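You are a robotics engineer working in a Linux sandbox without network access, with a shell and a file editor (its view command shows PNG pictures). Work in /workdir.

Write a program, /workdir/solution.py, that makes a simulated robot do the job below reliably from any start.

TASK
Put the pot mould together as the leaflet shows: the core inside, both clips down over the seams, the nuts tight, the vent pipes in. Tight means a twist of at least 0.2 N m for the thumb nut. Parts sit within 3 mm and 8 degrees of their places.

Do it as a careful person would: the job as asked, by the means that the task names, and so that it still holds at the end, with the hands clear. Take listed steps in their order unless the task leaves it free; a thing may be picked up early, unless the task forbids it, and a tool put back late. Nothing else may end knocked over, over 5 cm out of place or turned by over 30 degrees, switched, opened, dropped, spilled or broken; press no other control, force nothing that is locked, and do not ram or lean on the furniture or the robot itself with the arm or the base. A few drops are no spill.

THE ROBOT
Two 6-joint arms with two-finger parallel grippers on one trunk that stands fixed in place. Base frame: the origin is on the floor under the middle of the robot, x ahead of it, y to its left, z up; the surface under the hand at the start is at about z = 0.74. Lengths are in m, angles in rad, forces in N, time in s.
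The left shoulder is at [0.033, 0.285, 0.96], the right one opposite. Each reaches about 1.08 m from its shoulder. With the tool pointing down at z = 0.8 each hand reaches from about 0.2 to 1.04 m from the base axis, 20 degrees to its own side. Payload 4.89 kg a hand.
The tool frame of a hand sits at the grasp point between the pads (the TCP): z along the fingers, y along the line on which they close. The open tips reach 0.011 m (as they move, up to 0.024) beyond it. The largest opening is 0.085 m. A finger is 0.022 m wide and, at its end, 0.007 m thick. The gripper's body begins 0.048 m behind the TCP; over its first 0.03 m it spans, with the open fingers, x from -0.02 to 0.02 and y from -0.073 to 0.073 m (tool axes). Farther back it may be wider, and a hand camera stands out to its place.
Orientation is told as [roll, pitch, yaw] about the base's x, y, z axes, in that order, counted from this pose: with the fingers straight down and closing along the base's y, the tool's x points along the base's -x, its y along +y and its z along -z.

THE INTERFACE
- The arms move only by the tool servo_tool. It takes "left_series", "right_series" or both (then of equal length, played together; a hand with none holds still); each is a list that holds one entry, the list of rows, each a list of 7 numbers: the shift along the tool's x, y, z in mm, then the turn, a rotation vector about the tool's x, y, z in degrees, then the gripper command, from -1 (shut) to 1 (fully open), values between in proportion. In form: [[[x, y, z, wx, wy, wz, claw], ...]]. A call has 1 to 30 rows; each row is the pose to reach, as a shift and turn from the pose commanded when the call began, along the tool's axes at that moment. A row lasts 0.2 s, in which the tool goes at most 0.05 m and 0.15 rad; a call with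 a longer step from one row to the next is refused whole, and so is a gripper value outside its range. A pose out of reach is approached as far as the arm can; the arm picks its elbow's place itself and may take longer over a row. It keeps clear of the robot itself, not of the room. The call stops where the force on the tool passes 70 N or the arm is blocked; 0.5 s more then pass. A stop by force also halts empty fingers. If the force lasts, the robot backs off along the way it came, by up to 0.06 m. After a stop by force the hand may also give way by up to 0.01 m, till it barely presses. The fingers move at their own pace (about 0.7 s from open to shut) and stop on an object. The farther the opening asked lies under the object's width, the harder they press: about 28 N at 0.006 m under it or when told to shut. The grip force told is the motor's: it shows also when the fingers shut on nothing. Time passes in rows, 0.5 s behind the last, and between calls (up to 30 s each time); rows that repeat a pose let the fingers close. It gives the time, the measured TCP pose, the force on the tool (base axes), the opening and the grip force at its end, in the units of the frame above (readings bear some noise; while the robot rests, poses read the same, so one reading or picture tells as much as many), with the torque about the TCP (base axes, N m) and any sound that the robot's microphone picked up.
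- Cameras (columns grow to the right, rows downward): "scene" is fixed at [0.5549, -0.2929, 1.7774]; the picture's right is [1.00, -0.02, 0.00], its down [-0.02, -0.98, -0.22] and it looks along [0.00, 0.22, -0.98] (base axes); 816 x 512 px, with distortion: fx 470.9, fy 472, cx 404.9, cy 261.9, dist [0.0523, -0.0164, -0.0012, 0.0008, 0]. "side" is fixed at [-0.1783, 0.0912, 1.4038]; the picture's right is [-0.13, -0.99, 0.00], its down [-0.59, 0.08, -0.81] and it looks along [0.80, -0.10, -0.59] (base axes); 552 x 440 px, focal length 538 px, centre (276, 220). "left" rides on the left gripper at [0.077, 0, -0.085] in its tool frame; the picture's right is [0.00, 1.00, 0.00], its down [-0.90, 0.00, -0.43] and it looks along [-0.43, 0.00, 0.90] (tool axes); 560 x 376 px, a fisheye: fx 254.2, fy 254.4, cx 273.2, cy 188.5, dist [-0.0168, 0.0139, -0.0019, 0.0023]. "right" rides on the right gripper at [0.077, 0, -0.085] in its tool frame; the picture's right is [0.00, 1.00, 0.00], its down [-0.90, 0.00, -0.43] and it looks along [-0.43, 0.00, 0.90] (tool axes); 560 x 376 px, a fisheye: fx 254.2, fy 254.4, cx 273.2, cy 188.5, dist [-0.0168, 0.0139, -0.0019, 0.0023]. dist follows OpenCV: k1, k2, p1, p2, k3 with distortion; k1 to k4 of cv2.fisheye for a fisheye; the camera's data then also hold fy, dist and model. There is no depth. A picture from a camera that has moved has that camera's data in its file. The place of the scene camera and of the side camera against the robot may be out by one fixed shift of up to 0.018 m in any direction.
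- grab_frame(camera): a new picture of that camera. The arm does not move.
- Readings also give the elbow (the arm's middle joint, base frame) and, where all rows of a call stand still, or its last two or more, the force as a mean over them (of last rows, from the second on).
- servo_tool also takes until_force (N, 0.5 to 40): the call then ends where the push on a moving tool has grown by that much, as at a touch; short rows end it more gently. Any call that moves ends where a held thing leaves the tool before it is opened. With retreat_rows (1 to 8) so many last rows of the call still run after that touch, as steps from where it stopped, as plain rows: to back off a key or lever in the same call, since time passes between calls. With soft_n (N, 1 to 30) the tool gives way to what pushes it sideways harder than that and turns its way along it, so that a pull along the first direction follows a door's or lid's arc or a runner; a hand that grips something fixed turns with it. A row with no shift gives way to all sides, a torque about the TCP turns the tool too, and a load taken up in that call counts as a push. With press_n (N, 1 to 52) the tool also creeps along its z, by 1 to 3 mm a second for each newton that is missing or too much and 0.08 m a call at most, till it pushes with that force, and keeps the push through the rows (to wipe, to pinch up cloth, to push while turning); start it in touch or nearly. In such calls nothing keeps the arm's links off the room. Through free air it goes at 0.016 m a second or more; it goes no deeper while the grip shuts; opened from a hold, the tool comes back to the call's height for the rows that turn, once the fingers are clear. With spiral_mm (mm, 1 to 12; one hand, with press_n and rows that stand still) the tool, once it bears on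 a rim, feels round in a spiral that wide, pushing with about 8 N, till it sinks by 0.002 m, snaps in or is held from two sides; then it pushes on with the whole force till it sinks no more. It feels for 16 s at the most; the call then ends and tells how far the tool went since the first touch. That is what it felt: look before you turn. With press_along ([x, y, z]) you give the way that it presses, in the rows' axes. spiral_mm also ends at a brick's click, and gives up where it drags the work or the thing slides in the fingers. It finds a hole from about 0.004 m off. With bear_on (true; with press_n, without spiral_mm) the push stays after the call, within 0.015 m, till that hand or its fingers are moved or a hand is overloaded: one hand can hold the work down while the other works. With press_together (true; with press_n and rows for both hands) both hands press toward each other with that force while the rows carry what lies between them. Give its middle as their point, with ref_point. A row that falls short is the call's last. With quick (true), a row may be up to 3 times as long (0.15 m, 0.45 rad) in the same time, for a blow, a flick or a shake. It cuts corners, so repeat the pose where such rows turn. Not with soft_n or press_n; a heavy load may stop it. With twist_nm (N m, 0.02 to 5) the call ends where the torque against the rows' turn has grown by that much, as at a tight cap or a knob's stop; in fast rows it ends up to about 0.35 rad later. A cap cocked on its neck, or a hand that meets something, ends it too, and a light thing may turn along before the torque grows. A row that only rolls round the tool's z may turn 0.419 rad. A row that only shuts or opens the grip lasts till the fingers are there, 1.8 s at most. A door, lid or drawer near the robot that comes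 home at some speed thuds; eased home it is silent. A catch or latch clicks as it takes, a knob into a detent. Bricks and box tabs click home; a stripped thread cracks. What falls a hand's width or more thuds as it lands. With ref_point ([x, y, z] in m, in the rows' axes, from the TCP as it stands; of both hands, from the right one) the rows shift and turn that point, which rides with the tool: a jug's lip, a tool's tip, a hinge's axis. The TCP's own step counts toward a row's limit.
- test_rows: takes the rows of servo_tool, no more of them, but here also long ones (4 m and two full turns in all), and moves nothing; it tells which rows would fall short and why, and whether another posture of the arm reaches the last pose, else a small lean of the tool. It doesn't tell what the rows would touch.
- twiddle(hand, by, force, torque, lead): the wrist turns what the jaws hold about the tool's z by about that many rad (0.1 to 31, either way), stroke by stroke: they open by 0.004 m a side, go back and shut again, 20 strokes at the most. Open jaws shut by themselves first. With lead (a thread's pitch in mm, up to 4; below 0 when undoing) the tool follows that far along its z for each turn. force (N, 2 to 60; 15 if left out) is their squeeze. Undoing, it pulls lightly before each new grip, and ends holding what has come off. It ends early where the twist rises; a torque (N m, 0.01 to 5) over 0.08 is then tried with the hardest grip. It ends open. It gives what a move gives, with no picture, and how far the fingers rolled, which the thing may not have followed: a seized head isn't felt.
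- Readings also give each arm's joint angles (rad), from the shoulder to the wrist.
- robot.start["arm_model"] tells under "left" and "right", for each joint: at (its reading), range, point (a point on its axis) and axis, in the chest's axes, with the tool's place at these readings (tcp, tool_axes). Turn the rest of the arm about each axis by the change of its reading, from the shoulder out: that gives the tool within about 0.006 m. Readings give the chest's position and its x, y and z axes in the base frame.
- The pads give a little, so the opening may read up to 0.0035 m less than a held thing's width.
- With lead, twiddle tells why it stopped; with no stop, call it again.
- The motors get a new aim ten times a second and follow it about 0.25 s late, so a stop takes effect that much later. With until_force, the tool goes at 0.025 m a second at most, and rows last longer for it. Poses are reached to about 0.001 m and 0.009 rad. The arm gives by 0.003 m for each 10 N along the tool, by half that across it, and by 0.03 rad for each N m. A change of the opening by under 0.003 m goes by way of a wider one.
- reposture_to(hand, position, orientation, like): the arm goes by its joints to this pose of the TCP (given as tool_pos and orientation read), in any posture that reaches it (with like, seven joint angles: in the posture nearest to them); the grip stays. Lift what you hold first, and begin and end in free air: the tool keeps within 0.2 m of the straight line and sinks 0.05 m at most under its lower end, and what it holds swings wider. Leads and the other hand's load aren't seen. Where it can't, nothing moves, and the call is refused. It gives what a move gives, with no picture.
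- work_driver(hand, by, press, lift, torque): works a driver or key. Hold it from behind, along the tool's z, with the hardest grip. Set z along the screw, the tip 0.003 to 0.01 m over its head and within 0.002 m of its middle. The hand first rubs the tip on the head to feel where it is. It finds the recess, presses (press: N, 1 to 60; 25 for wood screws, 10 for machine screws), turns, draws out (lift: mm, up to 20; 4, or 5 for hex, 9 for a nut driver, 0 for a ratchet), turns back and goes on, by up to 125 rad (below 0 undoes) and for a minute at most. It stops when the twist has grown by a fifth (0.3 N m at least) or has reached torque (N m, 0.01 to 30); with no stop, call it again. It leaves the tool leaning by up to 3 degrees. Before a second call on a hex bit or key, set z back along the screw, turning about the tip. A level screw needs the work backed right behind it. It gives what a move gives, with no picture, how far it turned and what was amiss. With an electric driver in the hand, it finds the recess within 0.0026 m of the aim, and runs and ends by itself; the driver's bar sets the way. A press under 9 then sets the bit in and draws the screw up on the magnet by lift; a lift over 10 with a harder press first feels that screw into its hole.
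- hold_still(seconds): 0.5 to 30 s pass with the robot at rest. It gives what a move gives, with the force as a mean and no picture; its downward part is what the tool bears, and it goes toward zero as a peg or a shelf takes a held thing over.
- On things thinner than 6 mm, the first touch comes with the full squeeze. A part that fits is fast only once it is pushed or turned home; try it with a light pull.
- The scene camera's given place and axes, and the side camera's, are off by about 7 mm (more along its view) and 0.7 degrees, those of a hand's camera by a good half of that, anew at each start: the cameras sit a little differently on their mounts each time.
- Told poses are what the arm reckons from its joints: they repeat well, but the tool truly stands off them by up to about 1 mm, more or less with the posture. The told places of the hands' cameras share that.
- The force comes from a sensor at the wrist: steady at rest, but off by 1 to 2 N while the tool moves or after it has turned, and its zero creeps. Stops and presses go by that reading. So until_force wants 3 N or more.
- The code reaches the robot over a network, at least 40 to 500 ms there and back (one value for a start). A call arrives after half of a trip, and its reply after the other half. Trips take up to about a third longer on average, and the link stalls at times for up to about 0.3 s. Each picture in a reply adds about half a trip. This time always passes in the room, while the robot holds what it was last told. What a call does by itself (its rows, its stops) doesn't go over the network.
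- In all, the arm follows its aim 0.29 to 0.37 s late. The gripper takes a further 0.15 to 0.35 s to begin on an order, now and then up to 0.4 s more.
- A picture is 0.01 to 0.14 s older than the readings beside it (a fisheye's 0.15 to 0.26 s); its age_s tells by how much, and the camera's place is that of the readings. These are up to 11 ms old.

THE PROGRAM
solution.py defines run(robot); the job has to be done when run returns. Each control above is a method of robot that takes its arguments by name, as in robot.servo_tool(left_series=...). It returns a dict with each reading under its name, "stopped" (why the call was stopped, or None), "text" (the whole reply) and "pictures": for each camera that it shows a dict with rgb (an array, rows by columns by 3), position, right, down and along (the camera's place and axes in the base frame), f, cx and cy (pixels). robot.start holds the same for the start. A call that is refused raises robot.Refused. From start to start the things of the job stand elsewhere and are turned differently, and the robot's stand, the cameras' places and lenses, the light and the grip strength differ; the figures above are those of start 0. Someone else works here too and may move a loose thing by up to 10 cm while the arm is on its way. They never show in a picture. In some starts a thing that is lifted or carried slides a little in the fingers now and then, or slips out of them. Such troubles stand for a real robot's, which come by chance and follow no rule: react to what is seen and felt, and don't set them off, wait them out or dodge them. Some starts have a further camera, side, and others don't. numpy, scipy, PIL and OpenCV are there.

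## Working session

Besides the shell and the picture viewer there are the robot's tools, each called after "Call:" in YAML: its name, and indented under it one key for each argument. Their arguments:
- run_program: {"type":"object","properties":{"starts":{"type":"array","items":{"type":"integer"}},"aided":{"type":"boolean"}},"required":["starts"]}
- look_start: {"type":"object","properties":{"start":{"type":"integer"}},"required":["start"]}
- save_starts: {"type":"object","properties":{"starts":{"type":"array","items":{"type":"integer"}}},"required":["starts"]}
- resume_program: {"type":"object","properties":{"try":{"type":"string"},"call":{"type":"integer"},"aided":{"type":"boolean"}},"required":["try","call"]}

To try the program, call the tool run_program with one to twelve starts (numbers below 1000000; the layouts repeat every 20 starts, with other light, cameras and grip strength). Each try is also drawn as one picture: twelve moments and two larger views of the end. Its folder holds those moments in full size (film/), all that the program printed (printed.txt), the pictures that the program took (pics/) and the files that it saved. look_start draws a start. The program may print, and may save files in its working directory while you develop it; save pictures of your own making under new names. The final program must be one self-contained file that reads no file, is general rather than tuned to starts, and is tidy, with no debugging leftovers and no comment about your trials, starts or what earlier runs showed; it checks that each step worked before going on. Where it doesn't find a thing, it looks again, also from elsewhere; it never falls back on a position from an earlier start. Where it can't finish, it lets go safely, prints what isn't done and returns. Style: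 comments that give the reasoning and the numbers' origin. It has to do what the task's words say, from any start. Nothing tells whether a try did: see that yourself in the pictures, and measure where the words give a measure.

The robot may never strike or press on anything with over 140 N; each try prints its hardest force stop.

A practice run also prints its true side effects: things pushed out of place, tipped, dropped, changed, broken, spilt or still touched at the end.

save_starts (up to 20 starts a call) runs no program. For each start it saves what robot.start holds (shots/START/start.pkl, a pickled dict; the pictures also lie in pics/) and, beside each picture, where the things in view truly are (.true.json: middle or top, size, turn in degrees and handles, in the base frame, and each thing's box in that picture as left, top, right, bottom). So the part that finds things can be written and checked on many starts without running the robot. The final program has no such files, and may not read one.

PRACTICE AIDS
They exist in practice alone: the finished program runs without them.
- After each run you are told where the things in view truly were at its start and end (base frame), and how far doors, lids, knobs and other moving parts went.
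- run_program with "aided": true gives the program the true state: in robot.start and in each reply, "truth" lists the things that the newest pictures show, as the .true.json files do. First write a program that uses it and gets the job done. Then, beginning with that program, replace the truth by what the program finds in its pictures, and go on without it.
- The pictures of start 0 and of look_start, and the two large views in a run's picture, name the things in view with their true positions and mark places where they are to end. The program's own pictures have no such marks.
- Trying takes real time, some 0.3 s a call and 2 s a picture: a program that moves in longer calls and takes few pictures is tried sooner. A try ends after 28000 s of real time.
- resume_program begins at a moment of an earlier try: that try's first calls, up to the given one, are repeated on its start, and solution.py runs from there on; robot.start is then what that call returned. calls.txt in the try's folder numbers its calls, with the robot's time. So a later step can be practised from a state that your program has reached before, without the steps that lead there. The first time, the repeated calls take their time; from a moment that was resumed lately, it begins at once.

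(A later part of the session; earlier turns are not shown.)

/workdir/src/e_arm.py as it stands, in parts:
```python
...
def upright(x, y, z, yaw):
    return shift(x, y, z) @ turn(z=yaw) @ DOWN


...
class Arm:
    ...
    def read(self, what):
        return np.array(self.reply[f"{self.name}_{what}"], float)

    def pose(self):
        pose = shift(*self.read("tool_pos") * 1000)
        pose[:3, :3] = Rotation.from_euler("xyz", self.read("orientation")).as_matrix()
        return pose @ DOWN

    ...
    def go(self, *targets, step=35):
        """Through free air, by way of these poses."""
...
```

View /workdir/runs/005_start1/film.png

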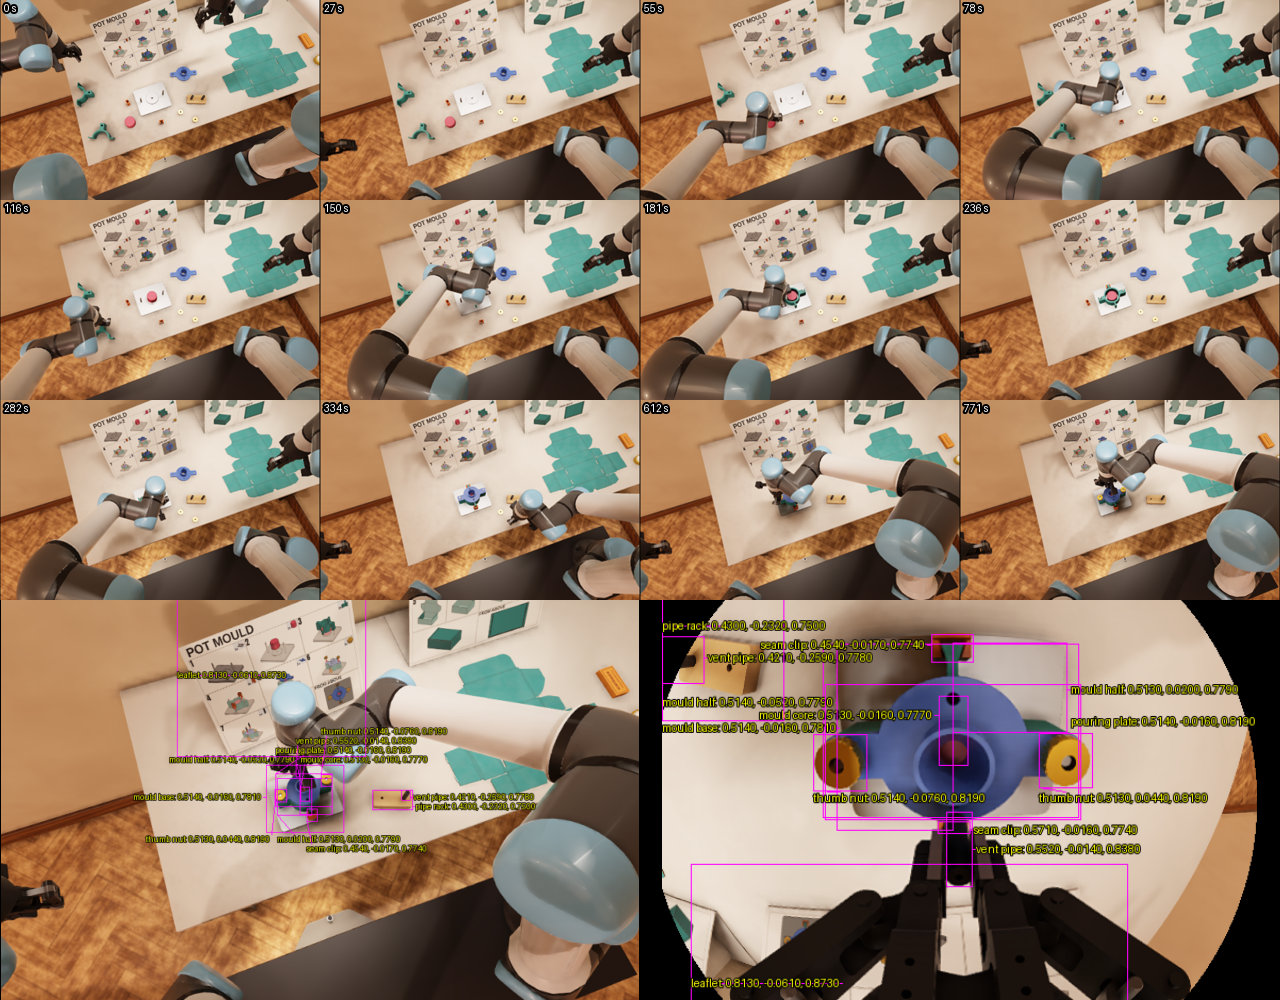

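```bash
cd /workdir; cat > src/x_survey.py <<'E'
import pickle,time
def run(robot):
    t0=time.time()
    L,R=Arm(robot,'left'),Arm(robot,'right')
    log=[];truth=list(robot.start['truth'])
    def snap(n,a=None):
        d=robot.grab_frame(camera=n); truth.extend(d['truth'])
        log.append((n,d['pictures'][n],a.pose() if a else None))
    for a in (L,R):
        a.go(upright(*a.aim[:2,3],1050,0),upright(620,a.side*230,1050,0)); snap(a.name,a)
        a.go(upright(380,a.side*230,1050,0)); snap(a.name,a)
        a.go(upright(280,a.side*600,1050,0))
    snap('scene')
    if 'side' in robot.start['pictures']: snap('side')
    pickle.dump((log,truth,{k:v for k,v in robot.start.items() if k!='truth'}),open('log.pkl','wb'))
    print(os.popen('date').read(),time.time()-t0)
import os
E
cat src/a_geom.py src/b_shape.py src/c_models.py src/d_view.py src/e_arm.py src/x_survey.py > solution.py
```

```text
(no output)
```

Call:
run_program:
  starts: [20,23,25,26,27,32]
  aided: true

```text
start 20: the program ran to its end; ended at 18 s after 12 calls; force stops 0; side effects: none; picture: runs/006_start20/film.png
truly, at the start (base frame, m): mould base middle [0.601, -0.022, 0.781], turned -58.0 degrees; mould core middle [0.432, -0.073, 0.759], turned -157.0 degrees; mould half middle [0.402, 0.219, 0.765], turned 150.0 degrees; seam clip middle [0.63, 0.152, 0.76], turned -52.0 degrees; mould half middle [0.344, 0.05, 0.765], turned -101.0 degrees; seam clip middle [0.531, 0.269, 0.76], turned 72.0 degrees; pouring plate middle [0.86, -0.136, 0.755], turned 127.0 degrees; vent pipe middle [0.625, -0.249, 0.778], turned 129.0 degrees; vent pipe middle [0.66, -0.293, 0.778], turned 129.0 degrees; thumb nut middle [0.705, -0.124, 0.747], turned -74.0 degrees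; thumb nut middle [0.744, 0.037, 0.747], turned -14.0 degrees; pipe rack middle [0.642, -0.271, 0.75], turned -51.0 degrees; teal mailer left inner wall middle [0.889, -0.385, 0.741], turned to 0.0 degrees (shut 90.0, open 0.0); teal mailer left wall top middle [0.914, -0.409, 0.741], turned to 0.0 degrees (shut 90.0, open 0.0); leaflet middle [0.851, 0.184, 0.873], turned -54.0 degrees; teal mailer left front ear middle [0.884, -0.502, 0.741], turned to -0.0 degrees (shut 90.0, open 0.0)
truly, at the end (base frame, m): mould base middle [0.601, -0.022, 0.781], turned -58.0 degrees; mould core middle [0.432, -0.073, 0.759], turned -157.0 degrees; mould half middle [0.402, 0.219, 0.765], turned 150.0 degrees; seam clip middle [0.63, 0.152, 0.76], turned -52.0 degrees; mould half middle [0.344, 0.05, 0.765], turned -101.0 degrees; seam clip middle [0.531, 0.269, 0.76], turned 72.0 degrees; pouring plate middle [0.86, -0.136, 0.755], turned 127.0 degrees; vent pipe middle [0.625, -0.249, 0.778], turned 129.0 degrees; vent pipe middle [0.66, -0.293, 0.778], turned 129.0 degrees; thumb nut middle [0.705, -0.124, 0.747], turned -74.0 degrees; thumb nut middle [0.744, 0.037, 0.747], turned -14.0 degrees
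truly, parts that move: teal mailer left inner wall turns from 90 (shut) to 0 (open) degrees: 0 at the start, 0 to 0 on the way, 0 at the end; teal mailer left wall top turns from 90 (shut) to 0 (open) degrees: 0 at the start, 0 to 0 on the way, 0 at the end; teal mailer left front ear turns from 90 (shut) to 0 (open) degrees: -0 at the start, -0 to -0 on the way, -0 at the end; teal mailer left outer wall turns from 90 (shut) to 0 (open) degrees: 0 at the start, 0 to 0 on the way, 0 at the end
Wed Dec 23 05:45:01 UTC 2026
 21.49575638771057

start 23: the program ran to its end; ended at 18 s after 12 calls; force stops 0; side effects: none; picture: runs/006_start23/film.png
truly, at the start (base frame, m): mould base middle [0.565, -0.113, 0.781], turned 178.0 degrees; mould core middle [0.53, 0.216, 0.759], turned -77.0 degrees; mould half middle [0.395, 0.172, 0.765], turned -29.0 degrees; seam clip middle [0.43, -0.123, 0.76], turned -98.0 degrees; mould half middle [0.401, 0.027, 0.765], turned -178.0 degrees; seam clip middle [0.649, 0.107, 0.76], turned 76.0 degrees; pouring plate middle [0.595, -0.295, 0.755], turned -103.0 degrees; vent pipe middle [0.415, -0.308, 0.778], turned 111.0 degrees; vent pipe middle [0.435, -0.36, 0.778], turned 111.0 degrees; thumb nut middle [0.377, -0.096, 0.747], turned 68.0 degrees; thumb nut middle [0.427, -0.185, 0.747], turned -23.0 degrees; leaflet middle [0.803, -0.047, 0.873], turned -94.0 degrees; pipe rack middle [0.425, -0.334, 0.75], turned -69.0 degrees; teal mailer left inner wall middle [0.457, -0.551, 0.741], turned to 0.0 degrees (shut 90.0, open 0.0); teal mailer left wall top middle [0.457, -0.585, 0.741], turned to 0.0 degrees (shut 90.0, open 0.0); teal mailer left back ear middle [0.544, -0.63, 0.741],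 turned to 0.0 degrees (shut 90.0, open 0.0)
truly, at the end (base frame, m): mould base middle [0.565, -0.113, 0.781], turned 178.0 degrees; mould core middle [0.53, 0.216, 0.759], turned -77.0 degrees; mould half middle [0.395, 0.172, 0.765], turned -29.0 degrees; seam clip middle [0.43, -0.123, 0.76], turned -98.0 degrees; mould half middle [0.401, 0.027, 0.765], turned -178.0 degrees; seam clip middle [0.649, 0.107, 0.76], turned 76.0 degrees; pouring plate middle [0.595, -0.295, 0.755], turned -103.0 degrees; vent pipe middle [0.415, -0.308, 0.778], turned 111.0 degrees; vent pipe middle [0.435, -0.36, 0.778], turned 111.0 degrees; thumb nut middle [0.377, -0.096, 0.747], turned 68.0 degrees; thumb nut middle [0.427, -0.185, 0.747], turned -23.0 degrees; teal mailer left front ear middle [0.371, -0.63, 0.741], turned to -0.0 degrees (shut 90.0, open 0.0); teal mailer front wall middle [0.37, -0.75, 0.741], turned to 0.0 degrees (shut 90.0, open 0.0); teal mailer left wall top middle [0.457, -0.585, 0.741], turned to 0.0 degrees (shut 90.0, open 0.0); teal mailer left outer wall middle [0.457, -0.62, 0.741], turned to 0.0 degrees (shut 90.0, open 0.0); teal mailer left inner wall middle [0.457, -0.551, 0.741], turned to 0.0 degrees (shut 90.0, open 0.0)
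truly, parts that move: teal mailer left inner wall turns from 90 (shut) to 0 (open) degrees: 0 at the start, 0 to 0 on the way, 0 at the end; teal mailer left wall top turns from 90 (shut) to 0 (open) degrees: 0 at the start, 0 to 0 on the way, 0 at the end; teal mailer left back ear turns from 90 (shut) to 0 (open) degrees: 0 at the start, 0 to 0 on the way, 0 at the end; teal mailer left outer wall turns from 90 (shut) to 0 (open) degrees: 0 at the start, 0 to 0 on the way, 0 at the end; teal mailer left front ear turns from 90 (shut) to 0 (open) degrees: -0 at the start, -0 to -0 on the way, -0 at the end; teal mailer front wall turns from 90 (shut) to 0 (open) degrees: 0 at the start, 0 to 0 on the way, 0 at the end
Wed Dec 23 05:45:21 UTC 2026
 18.417852640151978

start 25: the program ran to its end; ended at 23 s after 12 calls; force stops 0; side effects: none; picture: runs/006_start25/film.png
truly, at the start (base frame, m): mould base middle [0.66, 0.009, 0.781], turned 89.0 degrees; mould core middle [0.48, 0.038, 0.759], turned -76.0 degrees; mould half middle [0.413, 0.341, 0.765], turned 176.0 degrees; seam clip middle [0.702, 0.161, 0.76], turned 71.0 degrees; mould half middle [0.585, 0.28, 0.765], turned 111.0 degrees; seam clip middle [0.478, 0.212, 0.76], turned 37.0 degrees; pouring plate middle [0.684, -0.239, 0.755], turned 109.0 degrees; vent pipe middle [0.507, -0.063, 0.778], turned 74.0 degrees; vent pipe middle [0.492, -0.117, 0.778], turned 74.0 degrees; thumb nut middle [0.549, 0.167, 0.747], turned -65.0 degrees; thumb nut middle [0.391, 0.046, 0.747], turned 130.0 degrees; leaflet middle [0.866, 0.162, 0.873], turned -95.0 degrees; teal mailer left inner wall middle [0.507, -0.351, 0.741], turned to 0.0 degrees (shut 90.0, open 0.0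); pipe rack middle [0.499, -0.09, 0.75], turned -106.0 degrees; teal mailer left wall top middle [0.507, -0.385, 0.741], turned to 0.0 degrees (shut 90.0, open 0.0); teal mailer left back ear middle [0.594, -0.43, 0.741], turned to 0.0 degrees (shut 90.0, open 0.0)
truly, at the end (base frame, m): mould base middle [0.66, 0.009, 0.781], turned 89.0 degrees; mould core middle [0.48, 0.038, 0.759], turned -76.0 degrees; mould half middle [0.413, 0.341, 0.765], turned 176.0 degrees; seam clip middle [0.702, 0.161, 0.76], turned 71.0 degrees; mould half middle [0.585, 0.28, 0.765], turned 111.0 degrees; seam clip middle [0.478, 0.212, 0.76], turned 37.0 degrees; pouring plate middle [0.684, -0.239, 0.755], turned 109.0 degrees; vent pipe middle [0.507, -0.063, 0.778], turned 74.0 degrees; vent pipe middle [0.492, -0.117, 0.778], turned 74.0 degrees; thumb nut middle [0.549, 0.167, 0.747], turned -65.0 degrees; thumb nut middle [0.391, 0.046, 0.747], turned 130.0 degrees; teal mailer front wall middle [0.419, -0.55, 0.741], turned to 0.0 degrees (shut 90.0, open 0.0); teal mailer right front ear middle [0.42, -0.67, 0.741], turned to -0.0 degrees (shut 90.0, open 0.0); teal mailer left front ear middle [0.42, -0.43, 0.741], turned to -0.0 degrees (shut 90.0, open 0.0); teal mailer middle [0.507, -0.55, 0.741], turned -90.0 degrees; teal mailer right outer wall middle [0.507, -0.68, 0.741], turned to -0.0 degrees (shut 90.0, open 0.0)
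truly, parts that move: teal mailer left inner wall turns from 90 (shut) to 0 (open) degrees: 0 at the start, 0 to 0 on the way, 0 at the end; teal mailer left wall top turns from 90 (shut) to 0 (open) degrees: 0 at the start, 0 to 0 on the way, 0 at the end; teal mailer left back ear turns from 90 (shut) to 0 (open) degrees: 0 at the start, 0 to 0 on the way, 0 at the end; teal mailer left lid wing turns from 90 (shut) to 0 (open) degrees: 0 at the start, 0 to 0 on the way, 0 at the end; teal mailer left front ear turns from 90 (shut) to 0 (open) degrees: -0 at the start, -0 to -0 on the way, -0 at the end; teal mailer left outer wall turns from 90 (shut) to 0 (open) degrees: 0 at the start, 0 to 0 on the way, 0 at the end; teal mailer front wall turns from 90 (shut) to 0 (open) degrees: 0 at the start, 0 to 0 on the way, 0 at the end; teal mailer right front ear turns from 90 (shut) to 0 (open) degrees: -0 at the start, -0 to -0 on the way, -0 at the end
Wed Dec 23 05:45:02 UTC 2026
 22.805829286575317

start 26: the program ran to its end; ended at 20 s after 12 calls; force stops 0; side effects: none; picture: runs/006_start26/film.png
truly, at the start (base frame, m): mould base middle [0.687, -0.053, 0.781], turned 22.0 degrees; mould core middle [0.856, 0.15, 0.759], turned -94.0 degrees; mould half middle [0.672, 0.195, 0.765], turned 127.0 degrees; seam clip middle [0.578, 0.077, 0.76], turned -179.0 degrees; mould half middle [0.828, 0.265, 0.765], turned -81.0 degrees; seam clip middle [0.537, 0.033, 0.76], turned 80.0 degrees; pouring plate middle [0.826, -0.259, 0.755], turned -75.0 degrees; vent pipe middle [0.629, -0.22, 0.778], turned 94.0 degrees; vent pipe middle [0.634, -0.276, 0.778], turned 94.0 degrees; thumb nut middle [0.851, -0.053, 0.747], turned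 -33.0 degrees; thumb nut middle [0.543, -0.101, 0.747], turned 5.0 degrees; pipe rack middle [0.631, -0.248, 0.75], turned -86.0 degrees; teal mailer left inner wall middle [0.657, -0.501, 0.741], turned to 0.0 degrees (shut 90.0, open 0.0); teal mailer left wall top middle [0.657, -0.535, 0.741], turned to 0.0 degrees (shut 90.0, open 0.0); teal mailer left outer wall middle [0.657, -0.57, 0.741], turned to 0.0 degrees (shut 90.0, open 0.0); teal mailer left back ear middle [0.744, -0.58, 0.741], turned to 0.0 degrees (shut 90.0, open 0.0)
truly, at the end (base frame, m): mould base middle [0.687, -0.053, 0.781], turned 22.0 degrees; mould core middle [0.856, 0.15, 0.759], turned -94.0 degrees; mould half middle [0.672, 0.195, 0.765], turned 127.0 degrees; seam clip middle [0.578, 0.077, 0.76], turned -179.0 degrees; mould half middle [0.828, 0.265, 0.765], turned -81.0 degrees; seam clip middle [0.537, 0.033, 0.76], turned 80.0 degrees; pouring plate middle [0.826, -0.259, 0.755], turned -75.0 degrees; vent pipe middle [0.629, -0.22, 0.778], turned 94.0 degrees; vent pipe middle [0.634, -0.276, 0.778], turned 94.0 degrees; thumb nut middle [0.851, -0.053, 0.747], turned -33.0 degrees; thumb nut middle [0.543, -0.101, 0.747], turned 5.0 degrees; teal mailer left front ear middle [0.571, -0.58, 0.741], turned to -0.0 degrees (shut 90.0, open 0.0); teal mailer front wall middle [0.57, -0.7, 0.741], turned to 0.0 degrees (shut 90.0, open 0.0)
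truly, parts that move: teal mailer left inner wall turns from 90 (shut) to 0 (open) degrees: 0 at the start, 0 to 0 on the way, 0 at the end; teal mailer left wall top turns from 90 (shut) to 0 (open) degrees: 0 at the start, 0 to 0 on the way, 0 at the end; teal mailer left outer wall turns from 90 (shut) to 0 (open) degrees: 0 at the start, 0 to 0 on the way, 0 at the end; teal mailer left back ear turns from 90 (shut) to 0 (open) degrees: 0 at the start, 0 to 0 on the way, 0 at the end; teal mailer left front ear turns from 90 (shut) to 0 (open) degrees: -0 at the start, -0 to -0 on the way, -0 at the end; teal mailer front wall turns from 90 (shut) to 0 (open) degrees: 0 at the start, 0 to 0 on the way, 0 at the end
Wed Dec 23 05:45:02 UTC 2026
 23.097781896591187

start 27: the program ran to its end; ended at 17 s after 12 calls; force stops 0; side effects: none; picture: runs/006_start27/film.png
truly, at the start (base frame, m): mould base middle [0.362, -0.147, 0.781], turned -8.0 degrees; mould core middle [0.492, -0.011, 0.759], turned -17.0 degrees; mould half middle [0.336, 0.122, 0.765], turned -13.0 degrees; seam clip middle [0.525, -0.116, 0.76], turned -10.0 degrees; mould half middle [0.474, 0.124, 0.765], turned -18.0 degrees; seam clip middle [0.573, 0.077, 0.76], turned 36.0 degrees; pouring plate middle [0.587, -0.405, 0.755], turned -4.0 degrees; vent pipe middle [0.451, -0.287, 0.778], turned 64.0 degrees; vent pipe middle [0.427, -0.337, 0.778], turned 64.0 degrees; thumb nut middle [0.334, -0.369, 0.747], turned 153.0 degrees; thumb nut middle [0.561, -0.173, 0.747], turned 143.0 degrees; leaflet middle [0.727, -0.067, 0.873], turned -82.0 degrees; pipe rack middle [0.439, -0.312, 0.75], turned -116.0 degrees; teal mailer left lid wing middle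 [0.532, -0.64, 0.741], turned to 0.0 degrees (shut 90.0, open 0.0); teal mailer left back ear middle [0.444, -0.63, 0.741], turned to 0.0 degrees (shut 90.0, open 0.0); teal mailer left inner wall middle [0.357, -0.551, 0.741], turned to 0.0 degrees (shut 90.0, open 0.0)
truly, at the end (base frame, m): mould base middle [0.362, -0.147, 0.781], turned -8.0 degrees; mould core middle [0.492, -0.011, 0.759], turned -17.0 degrees; mould half middle [0.336, 0.122, 0.765], turned -13.0 degrees; seam clip middle [0.525, -0.116, 0.76], turned -10.0 degrees; mould half middle [0.474, 0.124, 0.765], turned -18.0 degrees; seam clip middle [0.573, 0.077, 0.76], turned 36.0 degrees; pouring plate middle [0.587, -0.405, 0.755], turned -4.0 degrees; vent pipe middle [0.451, -0.287, 0.778], turned 64.0 degrees; vent pipe middle [0.427, -0.337, 0.778], turned 64.0 degrees; thumb nut middle [0.334, -0.369, 0.747], turned 153.0 degrees; thumb nut middle [0.561, -0.173, 0.747], turned 143.0 degrees; teal mailer left front ear middle [0.27, -0.63, 0.741], turned to -0.0 degrees (shut 90.0, open 0.0); teal mailer left wall top middle [0.357, -0.585, 0.741], turned to 0.0 degrees (shut 90.0, open 0.0); teal mailer left outer wall middle [0.357, -0.62, 0.741], turned to 0.0 degrees (shut 90.0, open 0.0); teal mailer left inner wall middle [0.357, -0.551, 0.741], turned to 0.0 degrees (shut 90.0, open 0.0); teal mailer front wall middle [0.269, -0.75, 0.741], turned to 0.0 degrees (shut 90.0, open 0.0)
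truly, parts that move: teal mailer left lid wing turns from 90 (shut) to 0 (open) degrees: 0 at the start, 0 to 0 on the way, 0 at the end; teal mailer left back ear turns from 90 (shut) to 0 (open) degrees: 0 at the start, 0 to 0 on the way, 0 at the end; teal mailer left inner wall turns from 90 (shut) to 0 (open) degrees: 0 at the start, 0 to 0 on the way, 0 at the end; teal mailer left wall top turns from 90 (shut) to 0 (open) degrees: 0 at the start, 0 to 0 on the way, 0 at the end; teal mailer left front ear turns from 90 (shut) to 0 (open) degrees: -0 at the start, -0 to -0 on the way, -0 at the end; teal mailer left outer wall turns from 90 (shut) to 0 (open) degrees: 0 at the start, 0 to 0 on the way, 0 at the end; teal mailer front wall turns from 90 (shut) to 0 (open) degrees: 0 at the start, 0 to 0 on the way, 0 at the end
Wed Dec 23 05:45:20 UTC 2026
 17.530176639556885

start 32: the program ran to its end; ended at 23 s after 12 calls; force stops 0; side effects: none; picture: runs/006_start32/film.png
truly, at the start (base frame, m): mould base middle [0.514, 0.091, 0.781], turned 80.0 degrees; mould core middle [0.405, 0.253, 0.759], turned 70.0 degrees; mould half middle [0.359, 0.384, 0.765], turned -15.0 degrees; seam clip middle [0.549, 0.307, 0.76], turned 0.0 degrees; mould half middle [0.534, 0.391, 0.765], turned 81.0 degrees; seam clip middle [0.34, 0.157, 0.76], turned -131.0 degrees; pouring plate middle [0.557, -0.231, 0.755], turned 20.0 degrees; vent pipe middle [0.353, -0.021, 0.778], turned 63.0 degrees; vent pipe middle [0.328, -0.071, 0.778], turned 63.0 degrees; thumb nut middle [0.61, -0.082, 0.747], turned 173.0 degrees; thumb nut middle [0.34, 0.095, 0.747], turned 140.0 degrees; pipe rack middle [0.34, -0.046, 0.75], turned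 -117.0 degrees; teal mailer left inner wall middle [0.407, -0.351, 0.741], turned to 0.0 degrees (shut 90.0, open 0.0); leaflet middle [0.76, 0.151, 0.873], turned -88.0 degrees; teal mailer left wall top middle [0.407, -0.385, 0.741], turned to 0.0 degrees (shut 90.0, open 0.0); teal mailer left back ear middle [0.494, -0.43, 0.741], turned to 0.0 degrees (shut 90.0, open 0.0)
truly, at the end (base frame, m): mould base middle [0.514, 0.091, 0.781], turned 80.0 degrees; mould core middle [0.405, 0.253, 0.759], turned 70.0 degrees; mould half middle [0.359, 0.384, 0.765], turned -15.0 degrees; seam clip middle [0.549, 0.307, 0.76], turned 0.0 degrees; mould half middle [0.534, 0.391, 0.765], turned 81.0 degrees; seam clip middle [0.34, 0.157, 0.76], turned -131.0 degrees; pouring plate middle [0.557, -0.231, 0.755], turned 20.0 degrees; vent pipe middle [0.353, -0.021, 0.778], turned 63.0 degrees; vent pipe middle [0.328, -0.071, 0.778], turned 63.0 degrees; thumb nut middle [0.61, -0.082, 0.747], turned 173.0 degrees; thumb nut middle [0.34, 0.095, 0.747], turned 140.0 degrees; teal mailer front wall middle [0.319, -0.55, 0.741], turned to 0.0 degrees (shut 90.0, open 0.0); teal mailer right front ear middle [0.32, -0.67, 0.741], turned to -0.0 degrees (shut 90.0, open 0.0); teal mailer middle [0.407, -0.55, 0.741], turned -90.0 degrees; teal mailer right outer wall middle [0.407, -0.68, 0.741], turned to -0.0 degrees (shut 90.0, open 0.0); teal mailer right wall top middle [0.407, -0.715, 0.741], turned to 0.0 degrees (shut 90.0, open 0.0)
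truly, parts that move: teal mailer left inner wall turns from 90 (shut) to 0 (open) degrees: 0 at the start, 0 to 0 on the way, 0 at the end; teal mailer left wall top turns from 90 (shut) to 0 (open) degrees: 0 at the start, 0 to 0 on the way, 0 at the end; teal mailer left back ear turns from 90 (shut) to 0 (open) degrees: 0 at the start, 0 to 0 on the way, 0 at the end; teal mailer left lid wing turns from 90 (shut) to 0 (open) degrees: 0 at the start, 0 to 0 on the way, 0 at the end; teal mailer left outer wall turns from 90 (shut) to 0 (open) degrees: 0 at the start, 0 to 0 on the way, 0 at the end; teal mailer left front ear turns from 90 (shut) to 0 (open) degrees: -0 at the start, -0 to -0 on the way, -0 at the end; teal mailer front wall turns from 90 (shut) to 0 (open) degrees: 0 at the start, 0 to 0 on the way, 0 at the end; teal mailer right front ear turns from 90 (shut) to 0 (open) degrees: -0 at the start, -0 to -0 on the way, -0 at the end
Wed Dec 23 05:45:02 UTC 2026
 22.712401628494263
```

```bash
cd /workdir; ls runs; tail -n 2 runs/0{06,07,08,09,10,11}*/printed.txt
```

```text
002_start2
003_start2
004_start2
005_start1
006_start20
006_start23
006_start25
006_start26
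006_start27
006_start32
==> runs/006_start20/printed.txt <==
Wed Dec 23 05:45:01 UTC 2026
 21.49575638771057

==> runs/006_start23/printed.txt <==
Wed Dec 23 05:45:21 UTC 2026
 18.417852640151978

==> runs/006_start25/printed.txt <==
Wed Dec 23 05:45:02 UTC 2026
 22.805829286575317

==> runs/006_start26/printed.txt <==
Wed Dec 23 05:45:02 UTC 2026
 23.097781896591187

==> runs/006_start27/printed.txt <==
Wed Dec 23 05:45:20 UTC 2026
 17.530176639556885

==> runs/006_start32/printed.txt <==
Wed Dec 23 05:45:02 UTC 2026
 22.712401628494263tail: cannot open 'runs/007*/printed.txt' for reading: No such file or directory
tail: cannot open 'runs/008*/printed.txt' for reading: No such file or directory
tail: cannot open 'runs/009*/printed.txt' for reading: No such file or directory
tail: cannot open 'runs/010*/printed.txt' for reading: No such file or directory
tail: cannot open 'runs/011*/printed.txt' for reading: No such file or directory
```

```bash
cd /workdir; ls; wc -l src/*; cat src/a_geom.py src/b_shape.py src/c_models.py
```

```text
__pycache__
cal2.pkl
dev.py
dimfit.py
m1.py
m2.py
mont.py
pics
runs
shots
show_starts.py
solution.py
src
start0
v
x1.pkl
xlib.py
   63 src/a_geom.py
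  117 src/b_shape.py
   36 src/c_models.py
    7 src/c_models0.py
  141 src/d_view.py
  138 src/e_arm.py
   89 src/x_exp.py
   17 src/x_survey.py
  608 total
import itertools
import math

import cv2
import numpy as np
from scipy import ndimage
from scipy.spatial.transform import Rotation

# ---------------------------------------------------------------- poses (4 x 4, mm)

TABLE = 740.0  # height of the table top, from the task


def shift(x=0.0, y=0.0, z=0.0):
    pose = np.eye(4)
    pose[:3, 3] = x, y, z
    return pose


def turn(x=0.0, y=0.0, z=0.0):
    """The pose turned by this rotation vector."""
    pose = np.eye(4)
    pose[:3, :3] = Rotation.from_rotvec([x, y, z]).as_matrix()
    return pose


def nudge(six):
    """Three shifts and a rotation vector as one pose."""
    return shift(*six[:3]) @ turn(*six[3:])


def inv(pose):
    return np.linalg.inv(pose)


def carry(pose, points):
    return np.asarray(points, float) @ pose[:3, :3].T + pose[:3, 3]


def place_of(pose):
    return pose[:3, 3].copy()


def yaw_of(pose):
    return math.atan2(pose[1, 0], pose[0, 0])


def turn_of(pose):
    return Rotation.from_matrix(pose[:3, :3]).as_rotvec()


def wrap(angle):
    return (angle + math.pi) % math.tau - math.pi


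def norm(vector):
    return float(np.linalg.norm(vector))


def unit(vectors):
    return vectors / np.maximum(np.linalg.norm(vectors, axis=-1, keepdims=True), 1e-9)


# ---------------------------------------------------------------- shapes


def arc(radius, start=0.0, end=math.tau, at=(0.0, 0.0)):
    angles = np.linspace(start, end, max(4, int(abs(end - start) * 7)))
    return np.c_[np.cos(angles), np.sin(angles)] * radius + at


def ring(radius, at=(0.0, 0.0)):
    return arc(radius, at=at)[:-1]


def bore(radius, at=(0.0, 0.0)):
    """A hole: its outline runs clockwise, so that its wall faces inward."""
    return ring(radius, at)[::-1]


def slab(half_x, half_y, corner):
    signs = ((1, 1), (-1, 1), (-1, -1), (1, -1))
    return np.vstack([arc(corner, k * math.pi / 2, (k + 1) * math.pi / 2,
                          (sx * (half_x - corner), sy * (half_y - corner)))
                      for k, (sx, sy) in enumerate(signs)])


def along(a, b, spacing):
    """Evenly spread points on the line from a to b."""
    count = max(1, round(norm(b - a) / spacing))
    return a + np.outer((np.arange(count) + 0.5) / count, b - a)


class Shape:
    """A solid made of walls, each (outline, lower z, upper z[, upper outline]).

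    It tells which of its edges a camera sees, and what it hides.
    """

    CELL = 0.5  # mm, of the maps of its lower and upper surface

    def __init__(self, *walls, spacing=1.5):
        self.walls = []
        for outline, z0, z1, *upper in walls:
            top = upper[0] if upper else outline
            self.walls.append((np.c_[outline, np.full(len(outline), z0)],
                               np.c_[top, np.full(len(top), z1)]))
        self.corners = np.vstack([rim for wall in self.walls for rim in wall])
        self.low, self.high = self.corners.min(0), self.corners.max(0)
        self.middle = (self.low + self.high) / 2
        self.radius = np.linalg.norm(self.corners - self.middle, axis=1).max()
        self._sample_edges(spacing)
        self._map_surfaces()

    def _sample_edges(self, spacing):
        """Points on all edges: place, direction, the two faces' normals, is it a crease."""
        rows = []
        for lower, upper in self.walls:
            step = np.roll(lower, -1, 0) - lower
            faces = unit(np.cross(step, upper - lower))
            for rim, cap in ((lower, -1), (upper, 1)):
                closed = np.vstack([rim, rim[:1]])
                run = np.r_[0, np.cumsum(np.linalg.norm(np.diff(closed, axis=0), axis=1))]
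                for s in np.arange(spacing / 2, run[-1], spacing):
                    k = np.searchsorted(run, s) - 1
                    way = unit(closed[k + 1] - closed[k])
                    rows.append(np.r_[closed[k] + way * (s - run[k]), way, faces[k], 0, 0, cap, 1])
            for k, (a, b) in enumerate(zip(lower, upper)):
                crease = faces[k] @ faces[k - 1] < 0.8
                rows += [np.r_[p, unit(b - a), faces[k], faces[k - 1], crease]
                         for p in along(a, b, spacing)]
        self.edges = np.array(rows)

    def _map_surfaces(self):
        size = np.ceil((self.high - self.low)[:2] / self.CELL).astype(int) + 3
        self.under, self.over = np.full(size, np.inf), np.full(size, -np.inf)
        for lower, upper in self.walls:
            solid = cv2.contourArea(lower[:, :2].astype(np.float32), True) > 0
            for f in np.linspace(0, 1, 9):
                rim = lower + f * (upper - lower)
                cells = np.zeros(size, np.uint8)
                outline = ((rim[:, :2] - self.low[:2]) / self.CELL + 1)[:, ::-1]
                cv2.fillPoly(cells, [np.round(outline * 16).astype(np.int32)], 1, shift=4)
                if solid:
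                    inside = cv2.erode(cells, np.ones((3, 3), np.uint8)) > 0
                    self.under[inside] = np.minimum(self.under[inside], rim[0, 2])
                    self.over[inside] = np.maximum(self.over[inside], rim[0, 2])
                else:
                    self.over[cells > 0] = np.minimum(self.over[cells > 0], lower[0, 2])

    def holds(self, points):
        """Which of these points lie inside."""
        cell = np.rint((points[..., :2] - self.low[:2]) / self.CELL + 1).astype(int)
        i = np.clip(cell[..., 0], 0, self.over.shape[0] - 1)
        j = np.clip(cell[..., 1], 0, self.over.shape[1] - 1)
        return (points[..., 2] > self.under[i, j] + 0.2) & (points[..., 2] < self.over[i, j] - 0.2)

    def hides(self, points, eye):
        """Which of these points it hides from the eye (both in its own frame)."""
        rays = unit(eye - points)
        with np.errstate(divide="ignore", invalid="ignore"):
            ends = np.stack([(self.low - points) / rays, (self.high - points) / rays])
        near = np.maximum(np.nanmax(ends.min(0), axis=1), 0.5)
        far = np.minimum(np.nanmin(ends.max(0), axis=1), np.linalg.norm(eye - points, axis=1))
        hidden = near < far
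        if hidden.any():
            depth = np.linspace(near[hidden], far[hidden], 80).T[..., None]
            hidden[hidden] = self.holds(points[hidden, None] + depth * rays[hidden, None]).any(1)
        return hidden

    def seen_edges(self, eye):
        """Points on creases and outlines that the eye sees, with their directions."""
        rays = eye - self.edges[:, :3]
        first = (rays * self.edges[:, 6:9]).sum(1) > 0
        second = (rays * self.edges[:, 9:12]).sum(1) > 0
        edges = self.edges[(first != second) | (first & (self.edges[:, 12] > 0))]
        edges = edges[~self.hides(edges[:, :3], eye)]
        return edges[:, :3], edges[:, 3:6]


def half_outline():
    side = np.vstack([[[72, 10]], arc(41, math.asin(10 / 41), math.acos(2.9 / 41)),
                      [[2.9, 49], [5.8, 59], [0, 59]]])
    return np.vstack([side, arc(34.3, math.pi / 2, -math.pi / 2), side[::-1] * (1, -1)])


def clip_outline(lead_in):
    jaw = np.array([[7.1 + lead_in, 3.3 + lead_in], [3.9 + lead_in, -7.4], [11, -7.4], [11, 7.4]])
    return np.vstack([jaw, jaw[::-1] * (-1, 1)])


def plate_outline():
    reach = math.asin(13 / 41.8)
    side = np.vstack([arc(6, 0, math.pi / 2, (67, 7)), arc(41.8, reach, math.pi - reach),
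                      arc(6, math.pi / 2, math.pi, (-67, 7))])
    return np.vstack([side, -side])


# Sizes in mm, measured by fitting these shapes to close-ups. Each part's origin is on its
# underside: the halves' on the pot's axis, the others' in their middle.
STUDS = ((60, 0), (-60, 0))
VENTS = ((0, 30), (0, -30))
BASE = Shape((slab(85, 72, 8), 0, 13), (ring(33.9), 13, 15.5), (ring(4.7), 15.5, 35, ring(4.3)),
             *((ring(3.9, at), 13, 80.7) for at in STUDS),
             *((ring(3.9, at), 80.7, 82.7, ring(3, at)) for at in STUDS), spacing=2)
CORE = Shape((ring(27.1), 0, 35.2, ring(25.6)), (ring(25.6), 35.2, 38, ring(23.9)))
HALF = Shape((half_outline(), 0, 50), (bore(4.75, STUDS[0]), 0, 50))
CLIP = Shape((clip_outline(1.5), 0, 3, clip_outline(0)), (clip_outline(0), 3, 37),
             (clip_outline(0), 37, 40, clip_outline(1.5)), spacing=1)
PLATE = Shape((plate_outline(), 0, 7.5), (ring(19), 7.5, 30), (bore(16.4), 20, 30),
              *((bore(4.7, at), 0, 7.5) for at in STUDS), *((bore(3.4, at), 0, 7.5) for at in VENTS))
NUT = Shape((ring(9), 0, 5.4), (ring(13), 5.4, 15), (bore(4.3), 0, 15), spacing=1)
PIPE = Shape((ring(2.2), 0, 8, ring(3)), (ring(5.8), 8, 53), spacing=1)
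RACK = Shape((slab(50, 22, 6), 0, 20))
```

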